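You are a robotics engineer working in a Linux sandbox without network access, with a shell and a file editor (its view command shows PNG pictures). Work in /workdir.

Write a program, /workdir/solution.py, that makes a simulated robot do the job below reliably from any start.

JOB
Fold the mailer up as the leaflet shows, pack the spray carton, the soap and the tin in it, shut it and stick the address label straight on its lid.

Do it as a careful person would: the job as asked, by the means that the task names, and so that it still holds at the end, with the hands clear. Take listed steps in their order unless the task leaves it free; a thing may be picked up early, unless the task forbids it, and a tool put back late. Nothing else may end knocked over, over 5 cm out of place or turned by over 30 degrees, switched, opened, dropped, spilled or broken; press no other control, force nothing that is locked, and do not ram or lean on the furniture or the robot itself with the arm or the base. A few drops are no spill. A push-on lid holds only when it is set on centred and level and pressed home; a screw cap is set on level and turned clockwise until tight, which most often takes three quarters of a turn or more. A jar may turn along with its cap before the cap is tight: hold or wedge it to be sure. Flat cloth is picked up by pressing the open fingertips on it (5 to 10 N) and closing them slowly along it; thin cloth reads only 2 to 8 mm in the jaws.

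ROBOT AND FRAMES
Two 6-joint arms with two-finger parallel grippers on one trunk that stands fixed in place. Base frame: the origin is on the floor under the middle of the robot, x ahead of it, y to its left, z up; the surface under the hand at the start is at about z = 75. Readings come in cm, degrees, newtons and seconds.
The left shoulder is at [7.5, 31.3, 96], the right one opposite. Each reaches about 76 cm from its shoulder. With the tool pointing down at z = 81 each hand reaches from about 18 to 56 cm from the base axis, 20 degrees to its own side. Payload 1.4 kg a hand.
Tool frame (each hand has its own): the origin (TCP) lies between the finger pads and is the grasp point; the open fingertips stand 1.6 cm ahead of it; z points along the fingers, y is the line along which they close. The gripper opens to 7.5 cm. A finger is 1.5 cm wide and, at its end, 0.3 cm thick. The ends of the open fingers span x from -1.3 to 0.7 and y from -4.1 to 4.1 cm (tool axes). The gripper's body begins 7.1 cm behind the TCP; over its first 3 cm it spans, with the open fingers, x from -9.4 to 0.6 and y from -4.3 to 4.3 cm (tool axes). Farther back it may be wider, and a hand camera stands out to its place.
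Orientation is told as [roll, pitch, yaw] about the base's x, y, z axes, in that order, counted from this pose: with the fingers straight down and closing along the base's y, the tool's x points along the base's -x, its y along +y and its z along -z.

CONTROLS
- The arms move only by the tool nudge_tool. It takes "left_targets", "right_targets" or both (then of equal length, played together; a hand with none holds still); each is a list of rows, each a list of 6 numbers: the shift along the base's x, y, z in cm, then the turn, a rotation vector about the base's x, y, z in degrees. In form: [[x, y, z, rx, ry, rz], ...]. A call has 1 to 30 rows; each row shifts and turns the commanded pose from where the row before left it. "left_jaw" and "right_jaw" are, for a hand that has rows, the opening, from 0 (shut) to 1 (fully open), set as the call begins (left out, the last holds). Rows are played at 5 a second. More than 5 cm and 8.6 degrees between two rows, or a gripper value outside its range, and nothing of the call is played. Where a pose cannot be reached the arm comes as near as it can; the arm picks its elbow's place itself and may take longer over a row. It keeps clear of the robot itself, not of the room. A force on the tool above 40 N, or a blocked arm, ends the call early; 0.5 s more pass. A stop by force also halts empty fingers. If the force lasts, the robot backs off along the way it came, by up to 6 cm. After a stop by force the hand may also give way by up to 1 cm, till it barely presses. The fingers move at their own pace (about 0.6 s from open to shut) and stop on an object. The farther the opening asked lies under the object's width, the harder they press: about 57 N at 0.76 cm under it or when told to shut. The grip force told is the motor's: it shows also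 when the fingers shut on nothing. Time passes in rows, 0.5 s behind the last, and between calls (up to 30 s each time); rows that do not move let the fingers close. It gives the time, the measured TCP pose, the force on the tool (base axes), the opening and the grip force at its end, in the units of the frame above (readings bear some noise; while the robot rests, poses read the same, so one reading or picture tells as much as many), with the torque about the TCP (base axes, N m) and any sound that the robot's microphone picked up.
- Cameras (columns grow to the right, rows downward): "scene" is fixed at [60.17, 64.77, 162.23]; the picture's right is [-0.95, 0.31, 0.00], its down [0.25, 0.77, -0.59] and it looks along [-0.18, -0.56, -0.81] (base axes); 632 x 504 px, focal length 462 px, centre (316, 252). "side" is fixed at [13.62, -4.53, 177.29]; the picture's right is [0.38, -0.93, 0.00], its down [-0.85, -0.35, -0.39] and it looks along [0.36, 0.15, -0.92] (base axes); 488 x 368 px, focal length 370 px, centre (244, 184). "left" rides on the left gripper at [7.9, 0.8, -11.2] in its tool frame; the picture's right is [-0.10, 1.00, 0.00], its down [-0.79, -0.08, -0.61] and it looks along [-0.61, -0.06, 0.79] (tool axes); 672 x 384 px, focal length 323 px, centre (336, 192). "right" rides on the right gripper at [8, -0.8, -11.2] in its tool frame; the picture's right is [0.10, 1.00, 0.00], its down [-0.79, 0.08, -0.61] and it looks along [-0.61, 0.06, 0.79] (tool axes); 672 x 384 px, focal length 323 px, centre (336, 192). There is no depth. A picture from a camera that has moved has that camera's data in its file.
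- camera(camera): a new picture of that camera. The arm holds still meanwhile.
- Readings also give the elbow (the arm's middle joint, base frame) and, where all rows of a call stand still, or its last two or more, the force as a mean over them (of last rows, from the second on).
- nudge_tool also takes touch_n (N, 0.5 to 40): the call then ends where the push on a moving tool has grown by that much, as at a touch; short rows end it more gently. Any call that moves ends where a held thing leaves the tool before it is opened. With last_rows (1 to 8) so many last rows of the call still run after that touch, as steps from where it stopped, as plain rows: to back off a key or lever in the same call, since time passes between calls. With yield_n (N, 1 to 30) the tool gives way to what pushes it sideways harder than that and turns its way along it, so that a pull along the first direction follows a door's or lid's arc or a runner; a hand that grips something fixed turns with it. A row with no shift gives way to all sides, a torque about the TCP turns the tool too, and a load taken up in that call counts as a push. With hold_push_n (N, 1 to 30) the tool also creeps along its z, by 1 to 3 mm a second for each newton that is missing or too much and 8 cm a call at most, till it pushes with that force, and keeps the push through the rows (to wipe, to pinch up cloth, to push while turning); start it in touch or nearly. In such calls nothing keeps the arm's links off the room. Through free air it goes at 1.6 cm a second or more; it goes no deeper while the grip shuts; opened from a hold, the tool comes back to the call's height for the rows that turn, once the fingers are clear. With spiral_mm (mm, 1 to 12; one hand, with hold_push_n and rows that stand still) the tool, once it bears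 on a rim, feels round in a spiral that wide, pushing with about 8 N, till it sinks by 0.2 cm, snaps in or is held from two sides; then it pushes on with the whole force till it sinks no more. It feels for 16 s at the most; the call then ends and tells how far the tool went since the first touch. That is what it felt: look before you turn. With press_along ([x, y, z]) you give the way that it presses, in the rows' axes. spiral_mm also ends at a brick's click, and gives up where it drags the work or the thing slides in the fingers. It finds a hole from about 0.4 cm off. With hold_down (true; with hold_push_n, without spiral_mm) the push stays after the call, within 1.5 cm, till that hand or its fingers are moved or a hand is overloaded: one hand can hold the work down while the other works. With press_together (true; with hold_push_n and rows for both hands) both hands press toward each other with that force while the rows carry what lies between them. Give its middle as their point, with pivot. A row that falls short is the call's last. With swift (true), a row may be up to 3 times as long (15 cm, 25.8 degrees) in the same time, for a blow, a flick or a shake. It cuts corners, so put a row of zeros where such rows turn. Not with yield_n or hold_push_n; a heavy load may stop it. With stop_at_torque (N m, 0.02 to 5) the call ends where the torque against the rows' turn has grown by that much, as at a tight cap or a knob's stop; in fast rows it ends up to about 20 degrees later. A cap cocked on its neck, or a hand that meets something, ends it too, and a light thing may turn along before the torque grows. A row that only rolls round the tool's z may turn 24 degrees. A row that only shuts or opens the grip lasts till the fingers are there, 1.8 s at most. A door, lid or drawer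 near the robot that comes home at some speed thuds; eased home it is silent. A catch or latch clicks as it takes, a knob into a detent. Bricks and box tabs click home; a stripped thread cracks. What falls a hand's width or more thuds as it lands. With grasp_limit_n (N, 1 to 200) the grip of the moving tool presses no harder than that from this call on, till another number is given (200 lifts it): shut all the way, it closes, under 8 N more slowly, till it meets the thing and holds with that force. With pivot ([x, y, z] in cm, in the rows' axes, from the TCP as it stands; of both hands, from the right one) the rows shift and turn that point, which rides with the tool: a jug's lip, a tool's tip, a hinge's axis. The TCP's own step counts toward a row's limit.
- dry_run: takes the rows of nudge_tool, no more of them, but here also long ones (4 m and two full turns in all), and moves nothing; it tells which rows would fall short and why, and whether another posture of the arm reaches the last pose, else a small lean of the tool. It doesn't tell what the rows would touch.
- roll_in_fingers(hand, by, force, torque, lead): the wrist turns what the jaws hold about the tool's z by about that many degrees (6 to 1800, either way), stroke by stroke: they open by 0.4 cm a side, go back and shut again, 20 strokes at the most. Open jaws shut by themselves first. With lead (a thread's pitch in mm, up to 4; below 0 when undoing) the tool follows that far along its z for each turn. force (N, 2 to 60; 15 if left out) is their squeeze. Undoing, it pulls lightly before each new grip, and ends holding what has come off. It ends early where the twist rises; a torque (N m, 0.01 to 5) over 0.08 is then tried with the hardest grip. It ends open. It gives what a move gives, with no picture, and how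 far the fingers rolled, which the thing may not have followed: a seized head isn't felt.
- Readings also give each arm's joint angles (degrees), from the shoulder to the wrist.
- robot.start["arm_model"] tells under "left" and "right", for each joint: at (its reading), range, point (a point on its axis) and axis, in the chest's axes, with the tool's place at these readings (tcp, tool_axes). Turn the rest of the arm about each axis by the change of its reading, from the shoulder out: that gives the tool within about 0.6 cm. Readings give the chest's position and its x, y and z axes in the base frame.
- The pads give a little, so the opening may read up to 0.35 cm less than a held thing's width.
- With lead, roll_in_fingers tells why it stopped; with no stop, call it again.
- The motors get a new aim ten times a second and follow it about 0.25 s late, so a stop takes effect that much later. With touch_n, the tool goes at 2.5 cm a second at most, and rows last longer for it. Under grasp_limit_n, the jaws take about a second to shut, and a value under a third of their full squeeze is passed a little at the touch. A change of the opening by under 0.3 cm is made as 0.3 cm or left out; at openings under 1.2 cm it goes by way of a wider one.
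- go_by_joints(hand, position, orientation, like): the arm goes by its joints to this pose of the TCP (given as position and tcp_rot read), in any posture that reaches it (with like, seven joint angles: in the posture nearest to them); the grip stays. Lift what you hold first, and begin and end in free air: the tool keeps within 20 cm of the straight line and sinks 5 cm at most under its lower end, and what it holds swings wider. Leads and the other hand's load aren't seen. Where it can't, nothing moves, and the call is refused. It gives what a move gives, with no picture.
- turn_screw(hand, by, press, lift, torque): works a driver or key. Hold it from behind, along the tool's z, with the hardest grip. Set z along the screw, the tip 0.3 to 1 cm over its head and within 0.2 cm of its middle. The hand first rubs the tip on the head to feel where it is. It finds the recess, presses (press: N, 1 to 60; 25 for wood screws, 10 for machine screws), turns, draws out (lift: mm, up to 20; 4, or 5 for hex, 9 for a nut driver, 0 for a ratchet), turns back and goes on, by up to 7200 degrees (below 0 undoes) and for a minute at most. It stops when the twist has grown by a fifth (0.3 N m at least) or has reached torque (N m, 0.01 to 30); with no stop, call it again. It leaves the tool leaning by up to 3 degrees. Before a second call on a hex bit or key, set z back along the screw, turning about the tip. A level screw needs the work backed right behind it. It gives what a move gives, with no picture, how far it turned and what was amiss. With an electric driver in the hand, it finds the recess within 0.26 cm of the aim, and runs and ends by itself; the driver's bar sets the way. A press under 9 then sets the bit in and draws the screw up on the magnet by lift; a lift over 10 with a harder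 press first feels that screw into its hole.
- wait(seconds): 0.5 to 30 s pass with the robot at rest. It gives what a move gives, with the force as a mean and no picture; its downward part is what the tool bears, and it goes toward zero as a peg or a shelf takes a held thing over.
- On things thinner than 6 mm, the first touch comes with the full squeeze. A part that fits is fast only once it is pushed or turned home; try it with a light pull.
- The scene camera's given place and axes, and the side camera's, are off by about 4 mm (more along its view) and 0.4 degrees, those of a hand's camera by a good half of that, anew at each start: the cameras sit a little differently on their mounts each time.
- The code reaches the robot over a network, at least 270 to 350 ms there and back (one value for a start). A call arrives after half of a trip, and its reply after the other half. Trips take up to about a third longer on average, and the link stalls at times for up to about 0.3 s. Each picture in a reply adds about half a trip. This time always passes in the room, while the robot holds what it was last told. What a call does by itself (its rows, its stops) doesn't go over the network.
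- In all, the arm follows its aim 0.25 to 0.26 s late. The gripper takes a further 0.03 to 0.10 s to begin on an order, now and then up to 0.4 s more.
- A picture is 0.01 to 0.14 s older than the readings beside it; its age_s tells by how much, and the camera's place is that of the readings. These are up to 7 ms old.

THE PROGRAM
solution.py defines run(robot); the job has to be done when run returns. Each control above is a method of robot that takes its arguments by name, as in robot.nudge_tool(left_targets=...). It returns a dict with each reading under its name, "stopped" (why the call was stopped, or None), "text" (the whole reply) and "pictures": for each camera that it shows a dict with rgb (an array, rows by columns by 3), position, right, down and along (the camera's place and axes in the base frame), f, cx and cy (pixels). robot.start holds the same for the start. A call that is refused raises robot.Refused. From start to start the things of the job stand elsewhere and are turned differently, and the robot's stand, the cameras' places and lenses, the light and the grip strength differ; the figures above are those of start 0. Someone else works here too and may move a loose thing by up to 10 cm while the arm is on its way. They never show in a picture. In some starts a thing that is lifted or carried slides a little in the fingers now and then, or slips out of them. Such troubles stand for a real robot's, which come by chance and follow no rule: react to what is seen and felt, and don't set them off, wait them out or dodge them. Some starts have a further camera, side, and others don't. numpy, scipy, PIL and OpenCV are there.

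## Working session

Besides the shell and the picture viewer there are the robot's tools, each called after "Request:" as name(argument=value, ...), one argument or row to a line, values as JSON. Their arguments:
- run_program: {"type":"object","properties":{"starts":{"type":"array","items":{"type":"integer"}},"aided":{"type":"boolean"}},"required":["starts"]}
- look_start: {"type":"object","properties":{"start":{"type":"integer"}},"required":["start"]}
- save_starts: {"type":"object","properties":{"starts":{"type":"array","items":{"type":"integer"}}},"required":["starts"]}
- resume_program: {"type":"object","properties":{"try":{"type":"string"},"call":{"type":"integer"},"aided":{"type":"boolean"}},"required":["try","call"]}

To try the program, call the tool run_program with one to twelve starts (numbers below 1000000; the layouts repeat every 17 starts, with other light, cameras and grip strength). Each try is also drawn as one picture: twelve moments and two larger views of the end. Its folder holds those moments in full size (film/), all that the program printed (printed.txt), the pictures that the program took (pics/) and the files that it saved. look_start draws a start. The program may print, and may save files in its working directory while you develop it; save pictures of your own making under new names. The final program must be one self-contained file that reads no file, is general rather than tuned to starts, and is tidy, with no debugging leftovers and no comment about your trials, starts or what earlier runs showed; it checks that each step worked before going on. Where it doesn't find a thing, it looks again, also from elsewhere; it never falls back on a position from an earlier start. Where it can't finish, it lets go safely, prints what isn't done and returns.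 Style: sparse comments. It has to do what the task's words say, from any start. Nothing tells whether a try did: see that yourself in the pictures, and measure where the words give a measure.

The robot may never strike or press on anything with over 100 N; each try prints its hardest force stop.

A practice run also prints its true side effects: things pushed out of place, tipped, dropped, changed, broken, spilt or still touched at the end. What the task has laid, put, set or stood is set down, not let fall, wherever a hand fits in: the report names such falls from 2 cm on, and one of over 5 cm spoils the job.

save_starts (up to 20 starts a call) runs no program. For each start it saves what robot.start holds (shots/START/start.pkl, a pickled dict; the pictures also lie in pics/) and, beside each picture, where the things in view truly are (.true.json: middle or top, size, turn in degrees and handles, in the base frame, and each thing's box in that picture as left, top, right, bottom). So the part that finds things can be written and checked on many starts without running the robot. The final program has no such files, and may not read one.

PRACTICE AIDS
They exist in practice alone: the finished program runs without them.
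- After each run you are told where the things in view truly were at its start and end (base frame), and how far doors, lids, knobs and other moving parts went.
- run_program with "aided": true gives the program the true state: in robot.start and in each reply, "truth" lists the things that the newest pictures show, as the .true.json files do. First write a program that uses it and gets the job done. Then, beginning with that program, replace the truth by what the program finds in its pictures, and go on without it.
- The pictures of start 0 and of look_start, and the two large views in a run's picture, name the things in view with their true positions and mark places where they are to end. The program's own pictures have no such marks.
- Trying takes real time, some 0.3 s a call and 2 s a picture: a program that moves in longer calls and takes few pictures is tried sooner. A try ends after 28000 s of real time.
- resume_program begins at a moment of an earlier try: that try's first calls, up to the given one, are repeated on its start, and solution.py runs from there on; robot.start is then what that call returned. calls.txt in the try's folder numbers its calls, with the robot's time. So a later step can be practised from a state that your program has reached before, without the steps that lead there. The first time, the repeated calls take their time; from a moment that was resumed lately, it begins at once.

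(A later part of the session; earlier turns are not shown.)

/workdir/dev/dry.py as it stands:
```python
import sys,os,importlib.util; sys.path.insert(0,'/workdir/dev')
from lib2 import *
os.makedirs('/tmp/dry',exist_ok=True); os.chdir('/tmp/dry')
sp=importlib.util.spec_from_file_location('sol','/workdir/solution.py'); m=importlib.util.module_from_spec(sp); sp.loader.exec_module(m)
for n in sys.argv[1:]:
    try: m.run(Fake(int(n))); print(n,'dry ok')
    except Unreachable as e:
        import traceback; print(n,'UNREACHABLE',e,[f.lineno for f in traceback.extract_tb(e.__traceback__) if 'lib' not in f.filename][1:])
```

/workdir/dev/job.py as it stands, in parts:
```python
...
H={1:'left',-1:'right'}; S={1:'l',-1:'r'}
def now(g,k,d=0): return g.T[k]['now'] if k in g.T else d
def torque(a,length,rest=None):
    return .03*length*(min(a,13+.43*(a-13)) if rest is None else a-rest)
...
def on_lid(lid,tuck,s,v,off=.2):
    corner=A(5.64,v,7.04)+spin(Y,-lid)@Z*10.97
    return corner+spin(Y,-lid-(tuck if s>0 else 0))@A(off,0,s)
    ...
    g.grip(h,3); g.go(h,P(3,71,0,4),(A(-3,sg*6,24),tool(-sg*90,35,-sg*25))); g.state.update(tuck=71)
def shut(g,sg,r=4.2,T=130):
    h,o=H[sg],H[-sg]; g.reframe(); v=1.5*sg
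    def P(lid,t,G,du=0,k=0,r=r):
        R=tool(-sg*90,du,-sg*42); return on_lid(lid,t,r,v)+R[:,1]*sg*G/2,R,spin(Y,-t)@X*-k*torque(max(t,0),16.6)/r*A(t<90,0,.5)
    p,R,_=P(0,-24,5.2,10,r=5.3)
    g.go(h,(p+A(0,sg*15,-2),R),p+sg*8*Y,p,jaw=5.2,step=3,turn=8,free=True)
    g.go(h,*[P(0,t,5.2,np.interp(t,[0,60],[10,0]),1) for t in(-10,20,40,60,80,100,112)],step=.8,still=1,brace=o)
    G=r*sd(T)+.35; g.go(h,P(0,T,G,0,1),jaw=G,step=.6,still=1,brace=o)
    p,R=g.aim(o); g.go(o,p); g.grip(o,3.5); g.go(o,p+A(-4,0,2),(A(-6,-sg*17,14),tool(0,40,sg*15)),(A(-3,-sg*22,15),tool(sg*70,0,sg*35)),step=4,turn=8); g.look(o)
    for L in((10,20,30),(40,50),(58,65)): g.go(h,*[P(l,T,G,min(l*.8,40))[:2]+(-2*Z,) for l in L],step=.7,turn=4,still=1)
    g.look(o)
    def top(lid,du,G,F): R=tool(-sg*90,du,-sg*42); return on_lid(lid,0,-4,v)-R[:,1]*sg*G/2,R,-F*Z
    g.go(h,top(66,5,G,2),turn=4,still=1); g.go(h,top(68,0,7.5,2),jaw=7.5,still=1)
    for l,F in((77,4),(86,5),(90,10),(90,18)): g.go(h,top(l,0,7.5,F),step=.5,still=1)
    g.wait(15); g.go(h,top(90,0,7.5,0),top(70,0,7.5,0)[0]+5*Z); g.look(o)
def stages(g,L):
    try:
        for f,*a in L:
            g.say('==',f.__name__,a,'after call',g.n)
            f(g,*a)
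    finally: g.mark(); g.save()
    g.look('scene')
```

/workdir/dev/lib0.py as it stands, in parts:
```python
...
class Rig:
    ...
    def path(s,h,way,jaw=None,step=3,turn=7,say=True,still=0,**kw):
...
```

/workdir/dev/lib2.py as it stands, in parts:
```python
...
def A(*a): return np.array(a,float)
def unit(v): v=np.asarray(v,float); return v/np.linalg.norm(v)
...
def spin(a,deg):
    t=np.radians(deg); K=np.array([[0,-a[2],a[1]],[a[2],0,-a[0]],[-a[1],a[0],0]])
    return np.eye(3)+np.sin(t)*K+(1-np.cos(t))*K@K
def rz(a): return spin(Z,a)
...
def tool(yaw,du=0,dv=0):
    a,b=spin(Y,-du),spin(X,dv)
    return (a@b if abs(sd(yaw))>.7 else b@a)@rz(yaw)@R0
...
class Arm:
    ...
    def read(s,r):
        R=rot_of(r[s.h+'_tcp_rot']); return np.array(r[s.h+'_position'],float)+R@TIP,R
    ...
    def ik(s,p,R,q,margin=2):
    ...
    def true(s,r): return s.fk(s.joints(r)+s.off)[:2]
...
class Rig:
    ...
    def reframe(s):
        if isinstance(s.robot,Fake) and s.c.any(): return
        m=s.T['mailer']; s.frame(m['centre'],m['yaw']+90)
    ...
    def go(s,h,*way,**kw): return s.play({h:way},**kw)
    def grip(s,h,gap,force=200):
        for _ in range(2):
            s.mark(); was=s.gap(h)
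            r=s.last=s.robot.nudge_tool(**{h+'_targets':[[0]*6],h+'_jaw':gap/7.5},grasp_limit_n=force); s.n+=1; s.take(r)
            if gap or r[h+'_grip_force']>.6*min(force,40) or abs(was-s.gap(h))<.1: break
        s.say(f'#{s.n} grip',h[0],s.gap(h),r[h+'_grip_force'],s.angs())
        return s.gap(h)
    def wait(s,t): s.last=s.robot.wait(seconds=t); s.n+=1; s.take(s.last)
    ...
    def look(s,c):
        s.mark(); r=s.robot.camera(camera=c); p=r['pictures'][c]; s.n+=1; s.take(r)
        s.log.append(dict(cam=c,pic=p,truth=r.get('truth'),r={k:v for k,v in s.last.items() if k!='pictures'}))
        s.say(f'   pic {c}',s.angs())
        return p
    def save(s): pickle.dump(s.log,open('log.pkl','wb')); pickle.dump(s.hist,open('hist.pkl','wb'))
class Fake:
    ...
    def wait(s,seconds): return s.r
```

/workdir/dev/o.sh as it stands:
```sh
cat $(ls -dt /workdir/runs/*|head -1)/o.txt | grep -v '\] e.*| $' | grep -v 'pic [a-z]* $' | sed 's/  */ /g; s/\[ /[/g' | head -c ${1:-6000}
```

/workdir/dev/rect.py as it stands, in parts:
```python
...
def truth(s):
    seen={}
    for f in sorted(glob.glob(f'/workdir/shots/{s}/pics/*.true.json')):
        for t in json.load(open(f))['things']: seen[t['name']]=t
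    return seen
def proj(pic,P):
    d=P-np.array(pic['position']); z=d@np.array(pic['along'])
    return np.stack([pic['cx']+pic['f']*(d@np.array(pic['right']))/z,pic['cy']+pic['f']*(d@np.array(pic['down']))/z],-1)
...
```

```bash
cd /workdir; sh dev/o.sh 7000
```

```text
== hold_front [1] after call 229
#230 l [-5.6 7.5 10.6] e [0. -0. 0.1] F [2 0 1] g 4.0 | @=(36.1, 5.3, 75.1, 2, 0) bwa=90 fwa=90 lbea=90 lfea=90 liwa=93 llwi=88 lowa=90 lwto=87 rbea=90 rfea=90 riwa=90 rlwi=86 rowa=90 rwto=89 tfl=1
#232 grip l 0.23 56.4 @=(35.8, 5.4, 75.1, 3, 0) fwa=89 lwto=86
#233 l [-5.6 5.5 5.6] e [-0.2 0.1 -0.1] F [-3 0 12] g 0.23 | @=(35.8, 5.4, 75.2, 3, 0)
== crease_tuck [-1] after call 233
#236 grip r 0.2 56.9 fwa=90 li=-1 tfl=-2
#237 r [1.4 -2. 19.5] e [0.7 -0.2 1.2] F [-1 -3 5] g 0.2 | @=(35.8, 5.4, 75.2, 4, 0) bwa=88 tfl=72
#238 r [4.1 -2. 18.6] e [0.5 -0.5 1.2] F [-5 -3 4] g 0.2 | @=(35.9, 5.4, 75.1, 4, 0) fwa=89 li=-10 tfl=93
#239 r [6.7 -2. 17.5] e [0.6 -0.5 1.2] F [-5 -3 5] g 0.2 | li=-23 tfl=107
#240 r [9. -2. 15.7] e [0.6 -0.4 1.1] F [-3 -3 5] g 0.2 | bwa=84 li=-39 tfl=122
#242 r [0.3 -2. 19.1] e [0.6 -0.3 1.2] F [2 -2 4] g 0.2 | @=(35.8, 5.3, 75.2, 3, 0) bwa=91 fwa=90 li=-2 tfl=77
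 !! 243 ["right hand out of reach, approached as far as the arm can: row 1 (row 1: the arm can't take that pose from this posture; short by 0.0 cm and 3.0 degre"]
#243 grip r 2.99 0.2 li=-11 tfl=76
#244 r [-3. -6. 24.] e [0. 0.1 -0.1] F [-4 -4 -2] g 2.99 | li=-12 tfl=74
```

```bash
cd /workdir; python3 - <<'E'
s=open('dev/job.py').read()
a=s.index("def shut("); b=s.index("def stages(")
s=s[:a]+'''def shut(g,sg,r=4.2,T=122):
    h,o=H[sg],H[-sg]; g.reframe(); v=1.5*sg; G=4.3; l0,t0=now(g,'li'),now(g,'tfl')
    def P(lid,t,G,du=0,F=0):
        R=tool(-sg*90,du,-sg*35); return on_lid(lid,t,r,v)+R[:,1]*sg*G/2,R,-F*Z
    p,R,_=P(l0,t0,5.6,5)
    g.go(h,(p+2.5*Z,R),p+Z,jaw=5.6,step=3,turn=8,free=True)
    for l,t,F in((-5,82,1),(3,92,2),(12,103,3)): g.go(h,P(l,t,5.6,0,F),step=.7,still=1)
    g.go(h,P(22,T,G,0,2),jaw=G,step=.6,still=1); g.look(o)
    for L in((30,40),(50,57),(65,)): g.go(h,*[P(l,T,G,l-25,2) for l in L],step=.7,turn=4,still=1)
    g.look(o)
    def top(lid,du,G,F): R=tool(-sg*90,du,-sg*35); return on_lid(lid,0,-4,v)-R[:,1]*sg*G/2,R,-F*Z
    g.go(h,top(66,5,G,2),turn=4,still=1); g.go(h,top(68,0,7.5,2),jaw=7.5,still=1)
    for l,F in((77,4),(86,5),(90,10),(90,18)): g.go(h,top(l,0,7.5,F),step=.5,still=1)
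    g.wait(15); g.go(h,top(90,0,7.5,0),top(70,0,7.5,0)[0]+5*Z); g.look(o)
'''+s[b:]
open('dev/job.py','w').write(s)
E
cat > solution.py <<'E'
import sys; sys.path.insert(0,'/workdir/dev')
from job import *
def watch(g): g.go('left',(A(-3,22,15),tool(-70,0,-35)),step=4,turn=8)
def run(robot):
    g=Rig(robot,77,244)
    stages(g,[(drop_front,1),(watch,),(shut,-1)])
E
python3 dev/dry.py 3 | tail -1
```

```text
3 dry ok
```

Request:
resume_program(
  try="077_start3",
  call=244,
  aided=true,
)

```text
start 3: the program ran to its end; ended at 616 s after 24 calls; force stops 0; side effects: order box lid is still touched; order box flap is still touched; picture: runs/078_start3/film.png
truly, at the start (base frame, cm): mailer middle [40.2, 9.3, 75.1], turned -89.0 degrees; spray carton middle [42.0, 47.9, 75.9], turned -149.0 degrees; mailer inside top [40.6, 9.3, 75.3], turned -89.0 degrees; soap middle [31.4, -19.2, 75.8], turned 57.0 degrees; tin middle [29.3, 31.5, 75.8], turned 24.0 degrees; address label middle [54.8, -23.6, 82.5], turned -67.0 degrees; mailer left front ear middle [30.9, 21.1, 75.1], turned to -0.0 degrees (shut 90.0, open 0.0); mailer right front ear middle [31.5, -2.9, 75.1], turned to -0.0 degrees (shut 90.0, open 0.0); mailer left outer wall middle [39.9, 22.6, 75.1], turned to -0.0 degrees (shut 90.0, open 0.0); mailer left wall top middle [39.8, 26.3, 75.1], turned to 0.0 degrees (shut 90.0, open 0.0); mailer left inner wall middle [39.7, 30.1, 75.1], turned to 0.0 degrees (shut 90.0, open 0.0); mailer front wall middle [31.1, 9.1, 75.1], turned to 0.0 degrees (shut 90.0, open 0.0); mailer right wall top middle [40.6, -7.8, 75.1], turned to 0.0 degrees (shut 90.0, open 0.0); mailer right outer wall middle [40.5, -4.0, 75.1], turned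 to -0.0 degrees (shut 90.0, open 0.0); mailer right inner wall middle [40.6, -11.5, 75.1], turned to 0.0 degrees (shut 90.0, open 0.0); mailer left back ear middle [48.9, 21.5, 75.1], turned to 0.0 degrees (shut 90.0, open 0.0)
truly, at the end (base frame, cm): mailer middle [29.9, 3.1, 75.1], turned -87.0 degrees; spray carton middle [32.9, 5.6, 77.1], turned 98.0 degrees; mailer inside top [30.3, 3.2, 75.3], turned -87.0 degrees; soap middle [30.1, -1.2, 76.1], turned 94.0 degrees; tin middle [29.3, 7.9, 76.1], turned -66.0 degrees; address label middle [54.8, -23.6, 82.5], turned -67.0 degrees; mailer tuck flap middle [30.0, 3.1, 91.3], turned to 100.5 degrees (shut 90.0, open 0.0); mailer lid middle [34.2, 3.4, 87.4], turned to 14.2 degrees (shut 90.0, open 0.0); mailer right lid wing middle [32.2, -5.6, 86.7], turned to 85.9 degrees (shut 90.0, open 0.0); mailer right wall top middle [30.5, -6.4, 82.1], turned to 88.7 degrees (shut 90.0, open 0.0); mailer left lid wing middle [31.2, 12.0, 86.7], turned to 88.4 degrees (shut 90.0, open 0.0); mailer back wall middle [35.6, 3.5, 78.6], turned to 90.3 degrees (shut 90.0, open 0.0); mailer right inner wall middle [30.5, -6.0, 78.7], turned to 90.7 degrees (shut 90.0, open 0.0); mailer front wall middle [24.3, 2.8, 78.6], turned to 89.7 degrees (shut 90.0, open 0.0); mailer right front ear middle [27.3, -6.5, 78.5], turned to 89.5 degrees (shut 90.0, open 0.0); mailer left wall top middle [29.4, 12.7, 82.1], turned to 85.8 degrees (shut 90.0, open 0.0)
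truly, parts that move: mailer left front ear turns from 90 (shut) to 0 (open) degrees: -0 at the start, -0 to 89.5 on the way, 89.5 at the end; mailer right front ear turns from 90 (shut) to 0 (open) degrees: -0 at the start, -0 to 89.5 on the way, 89.5 at the end; mailer left outer wall turns from 90 (shut) to 0 (open) degrees: -0 at the start, -0 to 89.6 on the way, 89.6 at the end; mailer left wall top turns from 90 (shut) to 0 (open) degrees: 0 at the start, 0 to 86.6 on the way, 85.8 at the end; mailer left inner wall turns from 90 (shut) to 0 (open) degrees: 0 at the start, 0 to 93.1 on the way, 93.1 at the end; mailer front wall turns from 90 (shut) to 0 (open) degrees: 0 at the start, 0 to 89.7 on the way, 89.7 at the end; mailer right wall top turns from 90 (shut) to 0 (open) degrees: 0 at the start, 0 to 89.1 on the way, 88.7 at the end; mailer right outer wall turns from 90 (shut) to 0 (open) degrees: -0 at the start, -0 to 89.6 on the way, 89.6 at the end
```

```bash
cd /workdir; sh dev/o.sh 7000; python3 dev/mont.py last 2 0.8
```

```text
== drop_front [1] after call 244
#245 l [-5.2 5.5 5.6] e [-0.2 -0.1 -0. ] F [-2 1 0] g 0.23 | @=(35.8, 5.3, 75.1, 3, 0) bwa=91 fwa=90 lbea=90 lfea=90 li=-12 liwa=93 llwi=88 lowa=90 lwto=86 rbea=90 rfea=90 riwa=90 rlwi=86 rowa=90 rwto=89 tfl=74
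#246 grip l 3.51 0.1 
== watch [] after call 247
== shut [-1] after call 248
#250 r [5.3 -1.5 19.1] e [0.2 0.4 0.2] F [0 0 3] g 5.6 | li=-9 tfl=91
#251 r [3.7 -1.5 17.8] e [0.4 0.3 0.5] F [4 2 3] g 5.6 | li=-1 tfl=99
#252 r [2.3 -1.5 16.2] e [-0.3 0.3 0.2] F [4 3 3] g 5.6 | li=12 tfl=108
#253 r [1.1 -1.5 13.9] e [0.2 0.4 1.1] F [3 1 3] g 4.32 | li=16 tfl=122
#255 r [-0.8 -1.5 12.1] e [0.6 0.5 1.3] F [3 0 4] g 4.32 | li=29 tfl=130
#256 r [-2. -1.5 10. ] e [0.7 0.6 1.2] F [0 -1 5] g 4.32 | li=47 rlwi=88 tfl=135
#257 r [-2.3 -1.5 8.9] e [0.7 0.6 1. ] F [1 0 5] g 4.35 | li=58 tfl=137
 !! 259 ['stopped in row 4 (right hand): the held thing left the tool; the commanded pose is now the measured one']
#259 r [-1.2 -0.8 10.6] e [-0. -0. -0.] F [0 0 1] g 4.09 | @=(35.8, 5.4, 75.1, 3, 0) li=55
#260 r [-4.5 -1.5 9.8] e [3.8 1. 2. ] F [-1 -2 5] g 7.51 | @=(35.9, 5.5, 75.1, 4, 0) li=25 rlwi=86 tfl=102
#261 r [-4.9 -1.5 8.8] e [4.1 1.2 2.2] F [3 -2 10] g 7.51 | @=(35.8, 5.5, 75.1, 3, 0) li=27 tfl=107
#262 r [-5. -1.5 7.7] e [4.4 1.3 3.1] F [1 -3 17] g 7.51 | @=(35.8, 5.6, 75.2, 3, 1) bwa=90 li=30
#263 r [-5.1 -1.5 7.2] e [5. 1.2 3.1] F [-1 -4 19] g 7.51 | @=(35.9, 5.6, 75.9, 3, 7) li=40 rlwi=88
 !! 264 ['stopped in row 4 (right hand): the arm was blocked (hand on something outside); the commanded pose is now the measured one']
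#264 r [1.9 -0.1 10.3] e [-0. -0. -0.] F [1 0 4] g 7.48 | @=(36.5, 5.8, 76.6, 2, 15) bwa=89 li=52 riwa=91 tfl=108
#266 r [-4.6 -1.5 14.6] e [-0.8 -0.9 -1.4] F [0 0 -3] g 7.48 | @=(29.9, 3.1, 75.1, 3, 0) bwa=90 li=14 rlwi=86 tfl=101
/workdir/runs/078_start3 4
```

```bash
cd /workdir; python3 - <<'E'
s=open('dev/job.py').read()
a=s.index("def shut("); b=s.index("def stages(")
s=s[:a]+'''def shut(g,sg,r=4.2,T=120):
    h,o=H[sg],H[-sg]; g.reframe(); v=4*sg; G=4.4; l0,t0=now(g,'li'),now(g,'tfl')
    def P(lid,t,G,du=0,F=0):
        R=tool(-sg*90,du,-sg*35); return on_lid(lid,t,r,v)+R[:,1]*sg*G/2,R,spin(Y,-lid)@X*-torque(lid+12,17.4)/7*(G<5)-F*Z
    def pressing(lid,F=0,off=.2): return on_lid(lid,0,-3,-6*sg,off),tool(sg*90,0,sg*35),spin(Y,-lid)@X*-F
    p,R,_=P(l0,t0,5.6,5)
    g.go(h,(p+2.5*Z,R),p+Z,jaw=5.6,step=3,turn=8,free=True)
    for l,t,F in((-5,82,1),(3,92,2),(12,103,3)): g.go(h,P(l,t,5.6,0,F),step=.7,still=1)
    g.go(h,P(22,T,G,0,1),jaw=G,step=.6,still=1)
    for L in((30,40),(50,57),(66,)): g.go(h,*[P(l,T,G,l-25,1) for l in L],step=.7,turn=4,still=1)
    g.look(o)
    g.go(o,pressing(66,0,5),pressing(66,0,1.5),jaw=0,step=3,turn=8,free=True); g.go(o,pressing(68,3),step=.5,still=1)
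    def top(du,G,off): R=tool(-sg*90,du,-sg*35); return on_lid(66,0,-3.5,v,off)-R[:,1]*sg*G/2,R
    g.go(h,top(5,5,.7),jaw=5,turn=4,still=1); g.go(h,top(0,6,5),(A(-3,sg*20,15),tool(-sg*70,0,-sg*35)),jaw=6)
    for l,F in((77,4),(86,5),(90,10),(90,18)): g.go(o,pressing(l,F),step=.5,still=1)
    g.wait(15); g.go(o,pressing(90),pressing(90,0,6)); g.look(h)
'''+s[b:]
open('dev/job.py','w').write(s)
E
cat > solution.py <<'E'
import sys; sys.path.insert(0,'/workdir/dev')
from job import *
def run(robot):
    g=Rig(robot,78,248)
    stages(g,[(shut,-1)])
E
python3 dev/dry.py 3 | tail -1
```

```text
3 dry ok
```

Request:
resume_program(
  try="078_start3",
  call=248,
  aided=true,
)

```text
start 3: the program ran to its end; ended at 621 s after 21 calls; force stops 0; side effects: none; picture: runs/079_start3/film.png
truly, at the start (base frame, cm): mailer middle [40.2, 9.3, 75.1], turned -89.0 degrees; spray carton middle [42.0, 47.9, 75.9], turned -149.0 degrees; mailer inside top [40.6, 9.3, 75.3], turned -89.0 degrees; soap middle [31.4, -19.2, 75.8], turned 57.0 degrees; tin middle [29.3, 31.5, 75.8], turned 24.0 degrees; address label middle [54.8, -23.6, 82.5], turned -67.0 degrees; mailer left front ear middle [30.9, 21.1, 75.1], turned to -0.0 degrees (shut 90.0, open 0.0); mailer right front ear middle [31.5, -2.9, 75.1], turned to -0.0 degrees (shut 90.0, open 0.0); mailer left outer wall middle [39.9, 22.6, 75.1], turned to -0.0 degrees (shut 90.0, open 0.0); mailer left wall top middle [39.8, 26.3, 75.1], turned to 0.0 degrees (shut 90.0, open 0.0); mailer left inner wall middle [39.7, 30.1, 75.1], turned to 0.0 degrees (shut 90.0, open 0.0); mailer front wall middle [31.1, 9.1, 75.1], turned to 0.0 degrees (shut 90.0, open 0.0); mailer right wall top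 middle [40.6, -7.8, 75.1], turned to 0.0 degrees (shut 90.0, open 0.0); mailer right outer wall middle [40.5, -4.0, 75.1], turned to -0.0 degrees (shut 90.0, open 0.0); mailer right inner wall middle [40.6, -11.5, 75.1], turned to 0.0 degrees (shut 90.0, open 0.0); mailer left back ear middle [48.9, 21.5, 75.1], turned to 0.0 degrees (shut 90.0, open 0.0)
truly, at the end (base frame, cm): mailer middle [35.9, 5.3, 75.1], turned -88.0 degrees; spray carton middle [38.8, 7.6, 77.1], turned 98.0 degrees; mailer inside top [36.3, 5.3, 75.3], turned -88.0 degrees; soap middle [35.8, 1.0, 76.1], turned 91.0 degrees; tin middle [35.2, 10.1, 76.1], turned -68.0 degrees; address label middle [54.8, -23.6, 82.5], turned -67.0 degrees; mailer left wall top middle [35.6, 14.8, 82.1], turned to 86.1 degrees (shut 90.0, open 0.0); mailer lid middle [35.9, 5.3, 81.8], turned to 91.5 degrees (shut 90.0, open 0.0); mailer left lid wing middle [35.8, 14.0, 79.3], turned to 89.2 degrees (shut 90.0, open 0.0); mailer left inner wall middle [35.6, 14.4, 78.7], turned to 93.3 degrees (shut 90.0, open 0.0); mailer left outer wall middle [35.6, 15.1, 78.6], turned to 89.6 degrees (shut 90.0, open 0.0); mailer front wall middle [30.2, 5.1, 78.6], turned to 89.4 degrees (shut 90.0, open 0.0); mailer tuck flap middle [30.5, 5.1, 78.5], turned to 88.1 degrees (shut 90.0, open 0.0); mailer right wall top middle [36.1, -4.2, 82.1], turned to 88.8 degrees (shut 90.0, open 0.0); mailer back wall middle [41.5, 5.4, 78.6], turned to 90.9 degrees (shut 90.0, open 0.0); mailer right outer wall middle [36.2, -4.6, 78.6], turned to 89.6 degrees (shut 90.0, open 0.0)
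truly, parts that move: mailer left front ear turns from 90 (shut) to 0 (open) degrees: -0 at the start, -0 to 89.5 on the way, 89.5 at the end; mailer right front ear turns from 90 (shut) to 0 (open) degrees: -0 at the start, -0 to -0 on the way, -0 at the end; mailer left outer wall turns from 90 (shut) to 0 (open) degrees: -0 at the start, -0 to 89.6 on the way, 89.6 at the end; mailer left wall top turns from 90 (shut) to 0 (open) degrees: 0 at the start, 0 to 86.3 on the way, 86.1 at the end; mailer left inner wall turns from 90 (shut) to 0 (open) degrees: 0 at the start, 0 to 93.3 on the way, 93.3 at the end; mailer front wall turns from 90 (shut) to 0 (open) degrees: 0 at the start, 0 to 90 on the way, 89.4 at the end; mailer right wall top turns from 90 (shut) to 0 (open) degrees: 0 at the start, 0 to 89 on the way, 88.8 at the end; mailer right outer wall turns from 90 (shut) to 0 (open) degrees: -0 at the start, -0 to 89.6 on the way, 89.6 at the end
```

```bash
cd /workdir; sh dev/o.sh 7000; python3 dev/mont.py last 2 0.8
```

```text
== shut [-1] after call 248
#249 r [7. -4. 21.2] e [0.3 0.2 1.5] F [5 4 3] g 5.6 | @=(35.8, 5.3, 75.1, 3, 0) bwa=91 fwa=90 lbea=90 lfea=90 li=-12 liwa=93 llwi=88 lowa=90 lwto=86 rbea=90 rfea=90 riwa=90 rlwi=86 rowa=90 rwto=89 tfl=74
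#250 r [5.3 -4. 19.1] e [0.2 0.3 0.1] F [1 -1 3] g 5.6 | li=-8 tfl=92
#251 r [3.7 -4. 17.8] e [0.4 0.2 0.5] F [5 2 3] g 5.6 | li=-1 tfl=99
#252 r [2.3 -4. 16.2] e [-0.1 0.2 0.3] F [4 3 2] g 5.6 | li=12 tfl=108
#253 r [1. -4. 14.] e [-0.3 0.3 1. ] F [5 1 5] g 4.44 | li=19 tfl=116
#254 r [-0.9 -4. 12.1] e [-0.4 0.4 0.8] F [2 1 5] g 4.44 | li=38 rlwi=88 tfl=119
#255 r [-2.1 -4. 10. ] e [-0.6 0.3 -0.2] F [0 0 5] g 4.32 | li=66 llwi=89 rlwi=89 tfl=121
#256 r [-2.5 -4. 8.7] e [-0.4 0.6 0.1] F [-1 -1 9] g 4.26 | @=(36.2, 5.6, 75.1, 3, 0) bwa=90 li=73 tfl=120
#259 l [-1.7 6. 10.2] e [-0.9 0.6 -0.8] F [1 1 5] g 0.0 | li=74
#260 r [-3.4 -4. 10.5] e [0. -0.1 -0.3] F [-4 -2 0] g 4.96 | @=(35.9, 5.3, 75.1, 2, 0) fwa=89 riwa=91 tfl=101
#261 r [-3. -20. 15.] e [0.1 0.1 0.4] F [3 1 0] g 5.97 | bwa=91
#262 l [-2.1 6. 9. ] e [-0.9 0.5 -1. ] F [1 0 2] g 0.0 | li=82 tfl=96
#263 l [-2.3 6. 7.8] e [-0.7 0.6 -1. ] F [0 0 4] g 0.0 | li=90 tfl=90
#264 l [-2.3 6. 7.2] e [-0.7 0.7 -0.7] F [0 1 13] g 0.0 | li=91 tfl=88
#267 l [-2.3 6. 13. ] e [-0.4 0.4 -0.1] F [0 1 -2] g 0.0 | li=92
/workdir/runs/079_start3 3
```

View /tmp/m.png

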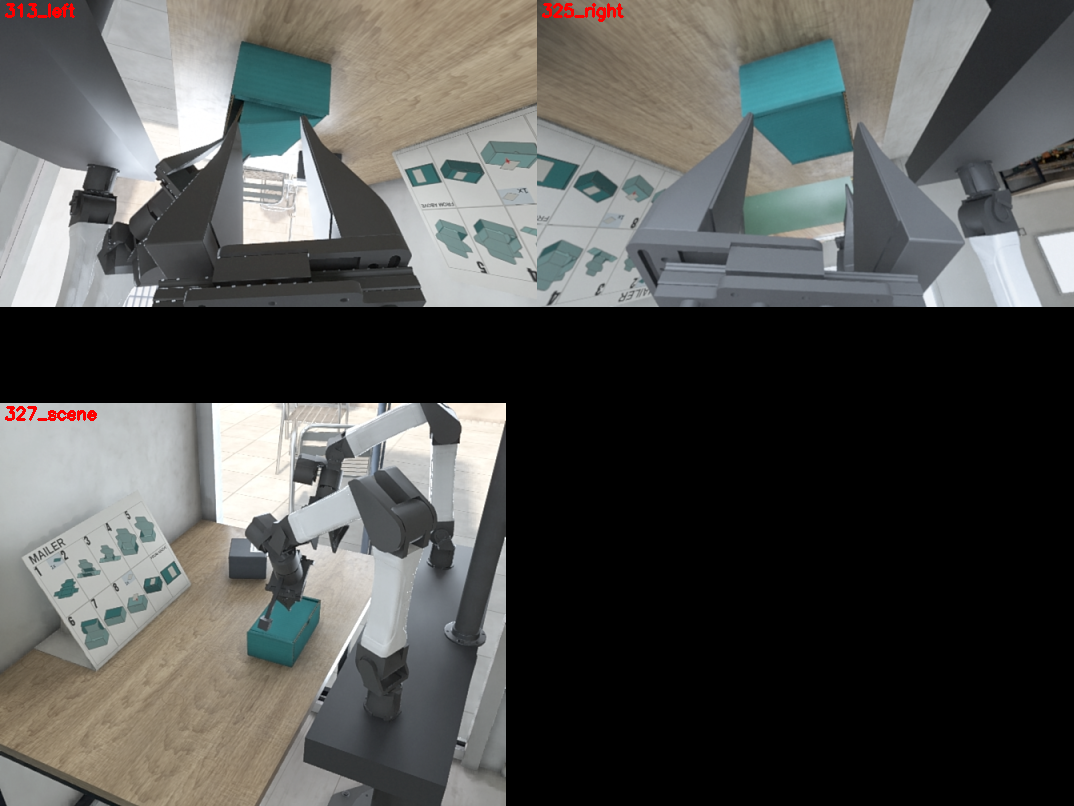

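```bash
cd /workdir; ls runs/004_start8/pics | head -50 | tr '\n' ' '; python3 - <<'E'
import cv2,numpy as np,json,glob
a=cv2.imread('runs/004_start8/pics/037_right.png'); b=cv2.imread('runs/004_start8/pics/042_right.png')
cv2.imwrite('/tmp/m.png',cv2.resize(np.vstack([a,b]),None,fx=1.6,fy=1.6,interpolation=cv2.INTER_CUBIC))
for f in glob.glob('shots/3/pics/*.true.json'):
    for t in json.load(open(f))['things']:
        if 'mailer ' not in t['name']: print(t)
    break
E
```

```text
000_left.json 000_left.png 000_right.json 000_right.png 000_scene.json 000_scene.png 000_side.json 000_side.png 004_scene.json 004_scene.png 005_side.json 005_side.png 007_right.json 007_right.png 010_right.json 010_right.png 012_right.json 012_right.png 015_right.json 015_right.png 017_right.json 017_right.png 020_right.json 020_right.png 022_right.json 022_right.png 024_right.json 024_right.png 027_right.json 027_right.png 030_right.json 030_right.png 032_right.json 032_right.png 035_right.json 035_right.png 037_right.json 037_right.png 040_right.json 040_right.png 042_right.json 042_right.png 045_right.json 045_right.png 048_right.json 048_right.png 062_right.json 062_right.png 071_left.json 071_left.png {'name': 'mailer', 'centre': [40.2, 9.3, 75.1], 'size': [19.6, 11.3, 0.3], 'yaw': -89.0, 'tilt': 0, 'foot_top_z': [75.0, 75.3], 'box': [206, 191, 285, 240]}
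{'name': 'spray carton', 'centre': [42.0, 47.9, 75.9], 'size': [10.5, 3.4, 1.8], 'yaw': -149.0, 'tilt': 0, 'foot_top_z': [75.0, 76.8], 'box': [90, 171, 114, 211]}
{'name': 'soap', 'centre': [31.4, -19.2, 75.8], 'size': [7.0, 4.6, 1.7], 'yaw': 57.0, 'tilt': 0, 'foot_top_z': [75.0, 76.7], 'box': [350, 264, 366, 277]}
{'name': 'tin', 'centre': [29.3, 31.5, 75.8], 'size': [4.6, 4.6, 1.6], 'yaw': 24.0, 'tilt': 0, 'foot_top_z': [75.0, 76.6], 'box': [146, 236, 160, 254]}
{'name': 'address label', 'centre': [54.8, -23.6, 82.5], 'size': [6.0, 8.0, 0.0], 'yaw': -67.0, 'tilt': 0, 'foot_top_z': [82.5, 82.6], 'box': [365, 151, 399, 186]}
```

View /tmp/m.png

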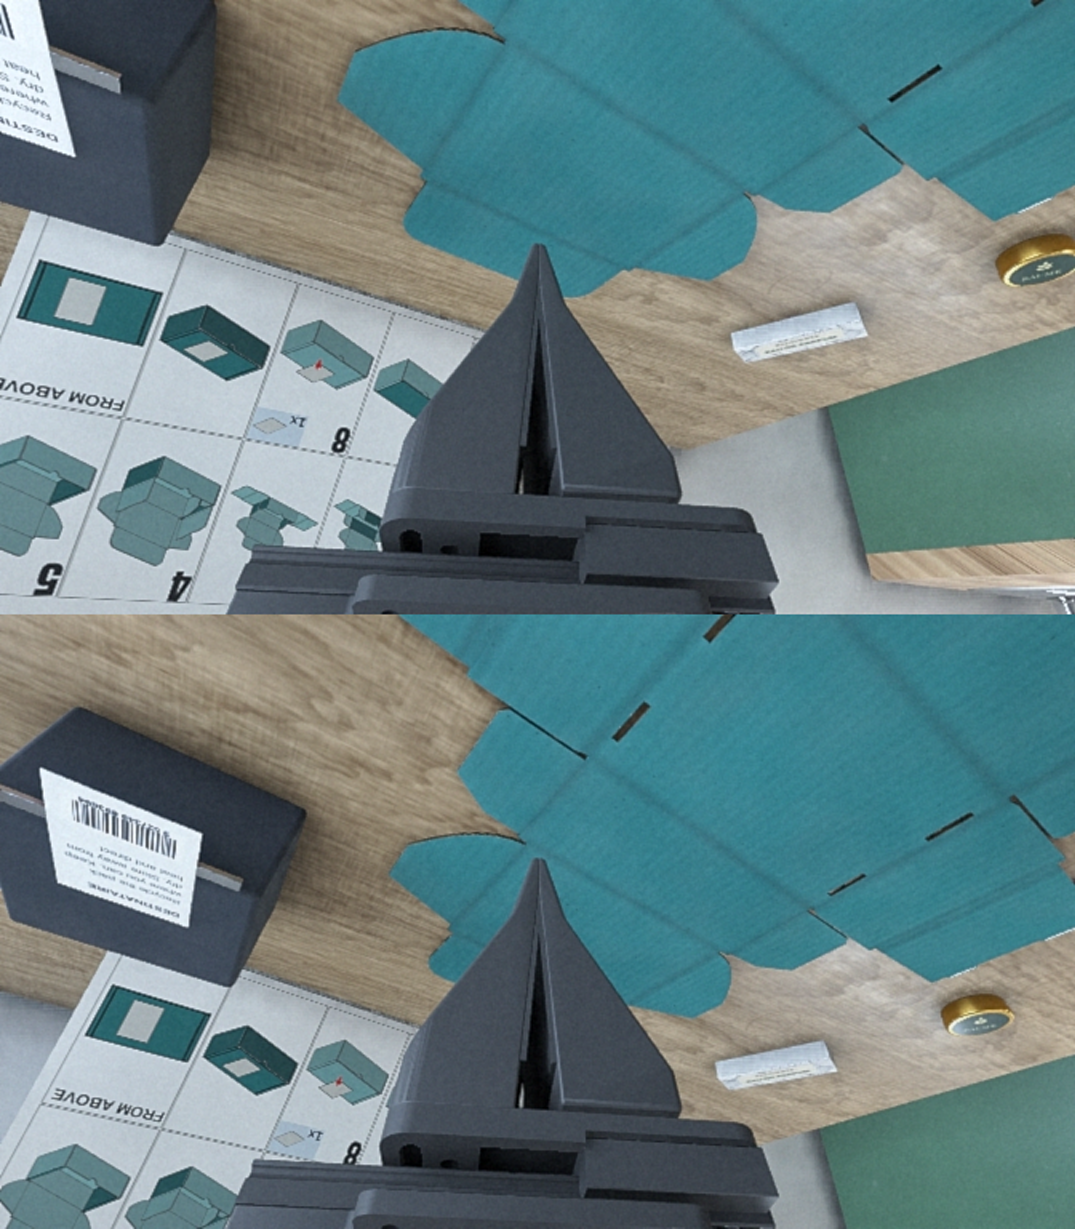

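```bash
cd /workdir; cat > /tmp/t.py <<'E'
import sys; sys.path.insert(0,'/workdir/dev')
from rect import *
for s in range(17):
    T=truth(s); d=pickle.load(open(f'/workdir/shots/{s}/start.pkl','rb'))
    f=lambda n,k=0:(f"({T[n]['centre'][0]:.0f},{T[n]['centre'][1]:.0f},{(T[n]['yaw']+k+180)%360-180:.0f})" if n in T else '-')
    print(s,'M',f('mailer',90),'lab',f('address label',90),'cart',f('spray carton'),'tin',f('tin'),'soap',f('soap'),'side' in d['pictures'],np.round(d['pictures']['scene']['position']).astype(int))
E
python3 /tmp/t.py
python3 - <<'E'
import cv2,numpy as np
a=cv2.imread('/workdir/runs/004_start8/pics/037_right.png')
c=cv2.resize(a[150:230,0:120],None,fx=8,fy=8,interpolation=cv2.INTER_CUBIC)
ims=[]
for s in range(17):
    ims.append(cv2.imread(f'/workdir/shots/{s}/pics/000_scene.png'))
print([i.shape[:2] for i in ims])
cv2.imwrite('/tmp/m.png',c)
E
```

```text
0 M (41,8,7) lab (61,-28,33) cart (50,42,58) tin (52,31,67) soap (40,-23,-104) True [ 60  65 162]
1 M (46,-1,25) lab (53,-43,31) cart (42,31,37) tin (64,30,52) soap (39,-33,-35) True [  6  93 163]
2 M (38,6,-11) lab (57,-28,17) cart (41,39,129) tin (62,26,-54) soap (42,-21,-112) True [ -4  79 182]
3 M (40,9,1) lab (55,-24,23) cart (42,48,-149) tin (29,32,24) soap (31,-19,57) True [ -5 108 159]
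4 M (33,7,-3) lab (48,-23,-32) cart (48,46,73) tin (64,22,35) soap (35,-27,-124) True [ 20  74 155]
5 M (29,16,-24) lab (36,-27,-6) cart (39,47,-67) tin (49,31,78) soap (27,-20,-86) True [ 55  74 155]
6 M (28,7,2) lab (44,-26,18) cart (54,30,62) tin (50,40,170) soap (32,-29,1) True [-22 103 213]
7 M (37,10,5) lab (45,-27,15) cart (46,42,-72) tin (60,29,119) soap (35,-21,-83) True [ 69  75 148]
8 M (36,1,-4) lab (53,-27,-2) cart (59,26,156) tin (43,31,151) soap (40,-32,88) True [-27  87 210]
9 M (30,8,10) lab (40,-25,-32) cart (59,37,84) tin (40,36,-80) soap (49,-12,-1) True [  7  73 151]
10 M (29,2,-22) lab (37,-29,19) cart (54,32,167) tin (27,32,62) soap (22,-29,73) True [  9  72 142]
11 M (29,13,-23) lab (38,-31,0) cart (48,42,-138) tin (49,27,-150) soap (23,-21,-171) True [ 25  84 142]
12 M (28,1,15) lab (35,-30,-12) cart (36,26,-23) tin (36,42,61) soap (50,-15,119) True [ 18  81 137]
13 M (44,-3,-6) lab (61,-37,4) cart (44,30,-137) tin (62,21,147) soap (67,-25,6) True [  8 -48 165]
14 M (38,2,-22) lab (54,-32,16) cart (50,35,80) tin (60,28,-60) soap (39,-32,63) True [ 61  57 164]
15 M (40,-5,-35) lab (64,-33,-6) cart (36,40,16) tin (62,21,-180) soap (39,-31,-96) True [  7 -46 173]
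16 M (37,9,-1) lab (57,-15,-16) cart (30,49,126) tin (46,38,163) soap (46,-19,-72) True [  3  89 137]
[(504, 632), (504, 632), (504, 632), (504, 632), (504, 632), (504, 632), (504, 632), (504, 632), (504, 632), (504, 632), (504, 632), (504, 632), (504, 632), (504, 632), (504, 632), (504, 632), (504, 632)]
```

View /tmp/m.png

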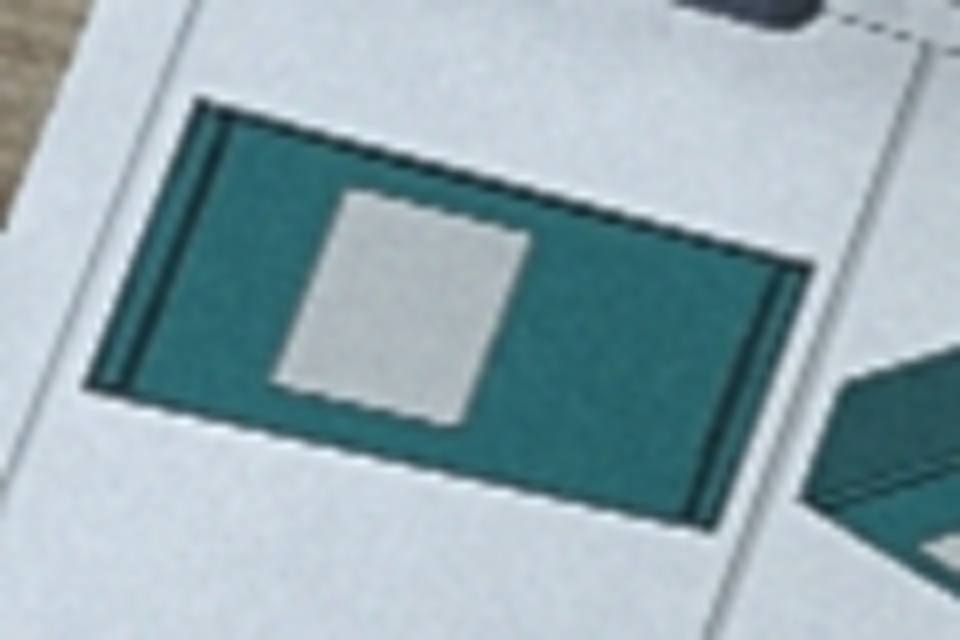

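```bash
cd /workdir; cat > /tmp/t.py <<'E'
import sys; sys.path.insert(0,'/workdir/dev')
from rect import *
Hm=cv2.getPerspectiveTransform(np.float32([(197,99),(815,263),(715,532),(85,386)]),np.float32([(-5.8,-9.98),(-5.8,9.98),(5.8,9.98),(5.8,-9.98)]))
L=cv2.perspectiveTransform(np.float32([[(346,186),(533,234),(464,428),(271,382)]]),Hm)[0]; print(L.round(2),L.mean(0))
ims=[]
for s in range(17):
    d=pickle.load(open(f'/workdir/shots/{s}/start.pkl','rb')); T=truth(s); m=T['mailer']['centre']
    best=None
    for cam in('scene','side'):
        p=d['pictures'][cam]
        ys=np.arange(35,-55,-.25); hs=np.arange(34,-4,-.25); Yg,Hg=np.meshgrid(ys,hs)
        P=np.stack([m[0]+33+Hg*.45,Yg+m[1],75+Hg*.89],-1); px=proj(p,P).astype('f4')-.5
        im=cv2.remap(p['rgb'],px[...,0],px[...,1],cv2.INTER_CUBIC)
        if cam=='scene': cv2.putText(im,str(s),(2,16),0,.6,(255,0,0),2); ims.append(im)
ims.append(ims[0]*0)
Image.fromarray(np.vstack([np.hstack(ims[i:i+3]) for i in range(0,18,3)])).resize((1500,1270),Image.BICUBIC).save('/tmp/m.png')
E
python3 /tmp/t.py
```

```text
[[-4.02 -4.9 ]
 [-4.04  1.04]
 [ 4.04  1.18]
 [ 4.03 -4.88]] [ 0.00409281 -1.8879242 ]
```

View /tmp/m.png

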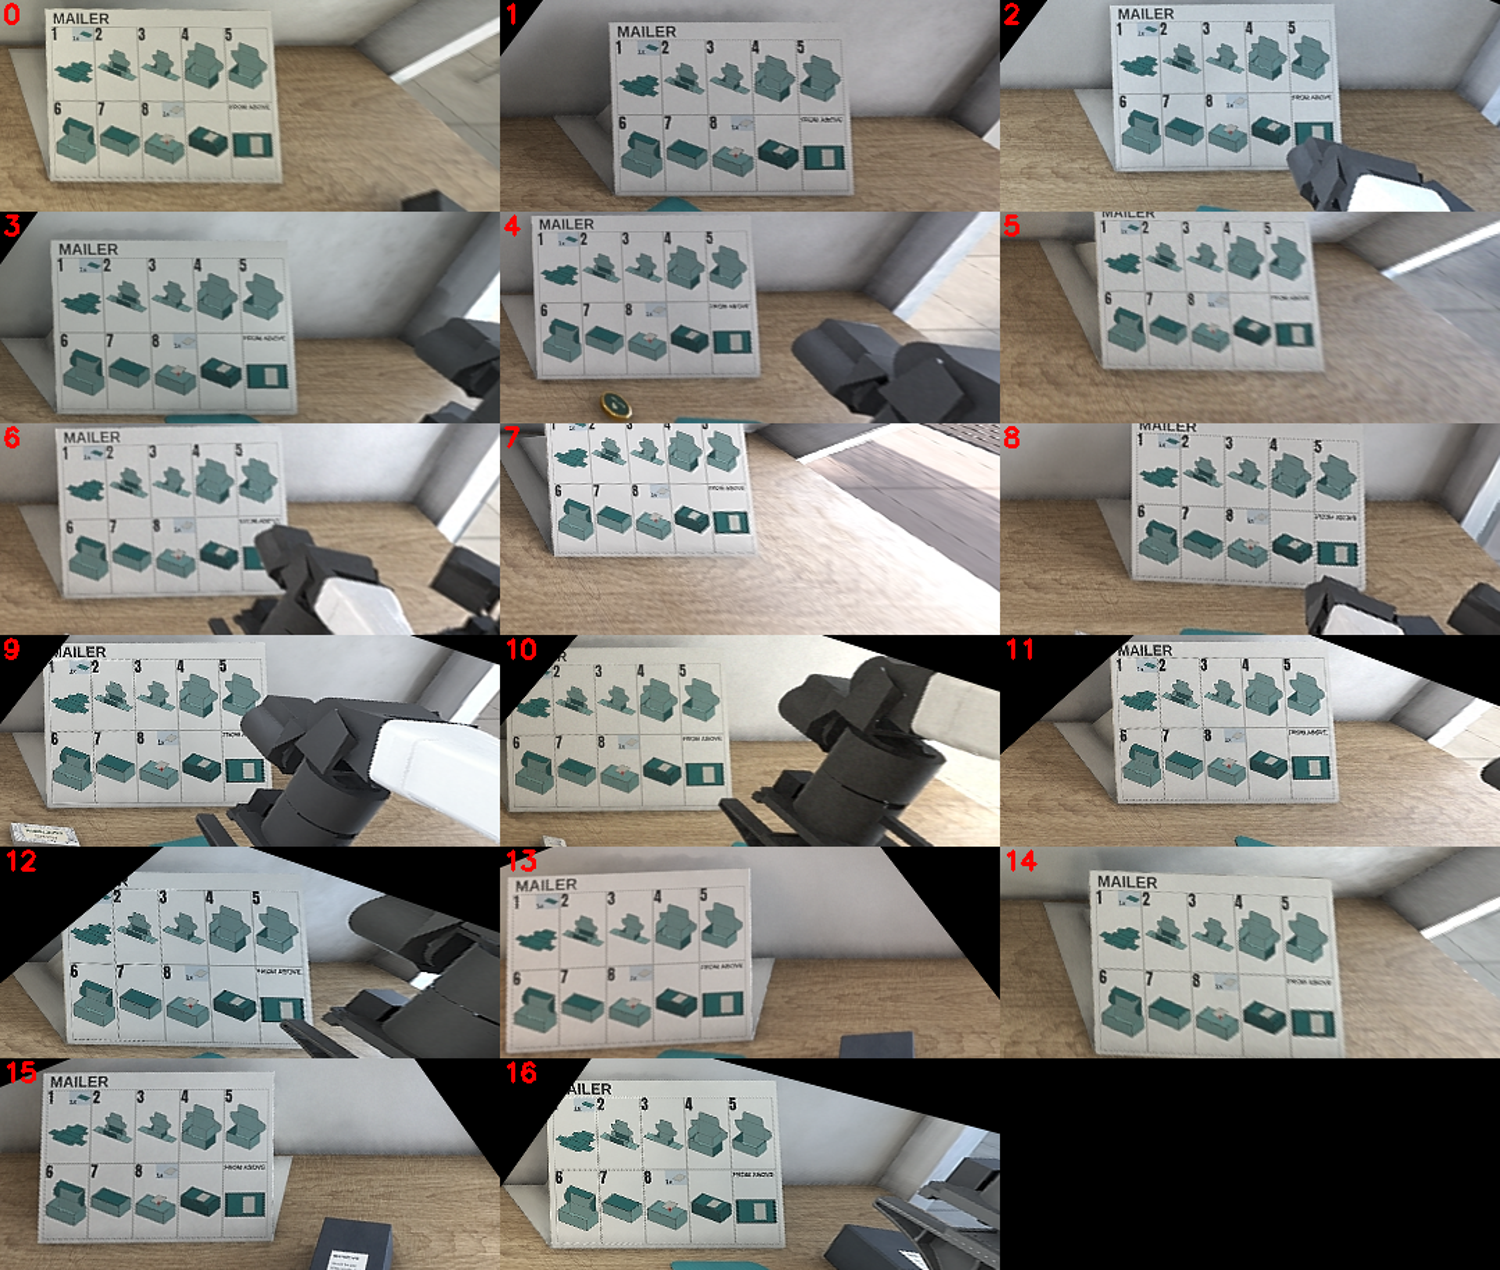

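```bash
cd /workdir; cat > /tmp/t.py <<'E'
import sys; sys.path.insert(0,'/workdir/dev')
from job import *
from rect import truth
g=Rig(Fake(3))
def ok(h,p,R):
    a=g.arm[h]; sg=1 if h=='left' else -1
    hd=np.degrees(np.arctan2(p[1]-30*sg,p[0]-6))
    for q6 in(-80,0,80):
        q,e=a.ik(p,R,A(-hd,25,110,0,90,q6),4)
        if e<.1 and q[2]>38: return q
for du in(50,62):
  for side in(1,-1):
    print('du',du,'cam side',side)
    for s in range(17):
        t=truth(s)['address label']; d=t['yaw']+90; c=A(*t['centre']); row=''
        for h in('right','left'):
          for rel in(-75,-50,-25,0,25,50,75):
            R=rz(d+rel)@tool(side*90,du); p=c-rz(d)@X*2.6; good=all(ok(h,x,R) is not None for x in(p,p-4*rz(d+rel)@X,p+5*Z))
            R=rz(rel)@tool(side*90,du); good2=all(ok(h,A(38,4,z),R) is not None for z in(83,87))
            row+='#' if good and good2 else '+' if good else '.'
          row+=' '
        print(f'{s}:{row}',end='| ' if s%6<5 else '\n')
    print()
E
cd /tmp/dry; python3 /tmp/t.py
```

```text
du 50 cam side 1
0:++#.... ....... | 1:++#.... ....... | 2:++##... ....... | 3:++##... .#..... | 4:..####. .##+... | 5:++#.... ##..... 
6:++#.... ##..... | 7:++##... ##..... | 8:++###.. ....... | 9:.+###.. .##+... | 10:++..... #...... | 11:++#.... ##..... 
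12:++#.... ###.... | 13:++##... ....... | 14:++##... ....... | 15:.+###.. ....... | 16:..####. .##+... | 
du 50 cam side -1
0:.+++#.. ....... | 1:++++#.. ....... | 2:..++##. ....... | 3:..++##. ....... | 4:....### ..##... | 5:.....## +##.... 
6:...+### +...... | 7:..++### +...... | 8:...+### ....... | 9:......# .###... | 10:...+### +...... | 11:....### +#..... 
12:.....## +##.... | 13:..++##. ....... | 14:..++##. ....... | 15:...+##. ....... | 16:....### .###... | 
du 62 cam side 1
0:++#.... ....... | 1:++#.... ....... | 2:++##... ....... | 3:++##... ##..... | 4:..####. .##+... | 5:++#.... ###.... 
6:++#.... ##..... | 7:++#.... ##..... | 8:.+###.. .##.... | 9:..###.. ###+... | 10:++..... ##..... | 11:++#.... ##..... 
12:++#.... ###.... | 13:++##... ....... | 14:++##... ....... | 15:.+###.. ....... | 16:..####. .##+... | 
du 62 cam side -1
0:.+++#.. ....... | 1:++++#.. ....... | 2:..++##. ....... | 3:..++##. +...... | 4:....### .###... | 5:.....## +##.... 
6:...+##. +#..... | 7:...+##. +#..... | 8:...+### +#..... | 9:......# .###... | 10:....##. +#..... | 11:....### +#..... 
12:.....## +##.... | 13:..++##. ....... | 14:..++##. ....... | 15:..++##. ....... | 16:....### .###... | 
```

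```bash
cd /workdir; python3 - <<'E'
s=open('dev/job.py').read()
b=s.index("def stages(")
s=s[:b]+'''def eye(g,h,target,direction,dist,yaw=0):
    look=unit(direction); hd=np.degrees(np.arctan2(look[1],look[0])); dip=np.degrees(np.arcsin(-look[2]))
    R=rz(hd)@tool(0,90-dip-38); cam=A(*target)-look*dist
    g.go(h,(cam-R@A(7.9,0,-12.8),R),step=4,turn=8,say=False); return g.look(h)
def take_label(g,rel=0,du=62,side=1):
    h='right'; g.reframe(); t=g.T['address label']; c=g.B.T@(A(*t['centre'])-g.c); d=t['yaw']+90-np.degrees(np.arctan2(g.B[1,0],g.B[0,0])); ax=rz(d)@X
    R=rz(d+rel)@tool(side*90,du); p=c-ax*2.7
    g.go(h,(c-ax*7+10*Z,rz(d)@tool(0,20)),jaw=3,step=4,turn=8); g.look(h)
    g.go(h,(p-ax*5+5*Z,R),p-ax*3,step=3,turn=8,free=True); g.look(h)
    g.go(h,p,step=1,free=True); g.look(h); g.grip(h,0,20); g.look(h)
    g.go(h,p+ax*.4+2*Z,step=.5); g.look(h); g.go(h,p+ax*1.3+4.5*Z,p+ax*1.3+8*Z,step=.7); g.look(h); g.look('scene')
'''+s[b:]
open('dev/job.py','w').write(s)
E
cat > solution.py <<'E'
import sys; sys.path.insert(0,'/workdir/dev')
from job import *
def run(robot):
    g=Rig(robot,79,267)
    stages(g,[(park,1),(take_label,)])
E
python3 dev/dry.py 3 | tail -1
```

```text
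3 dry ok
```

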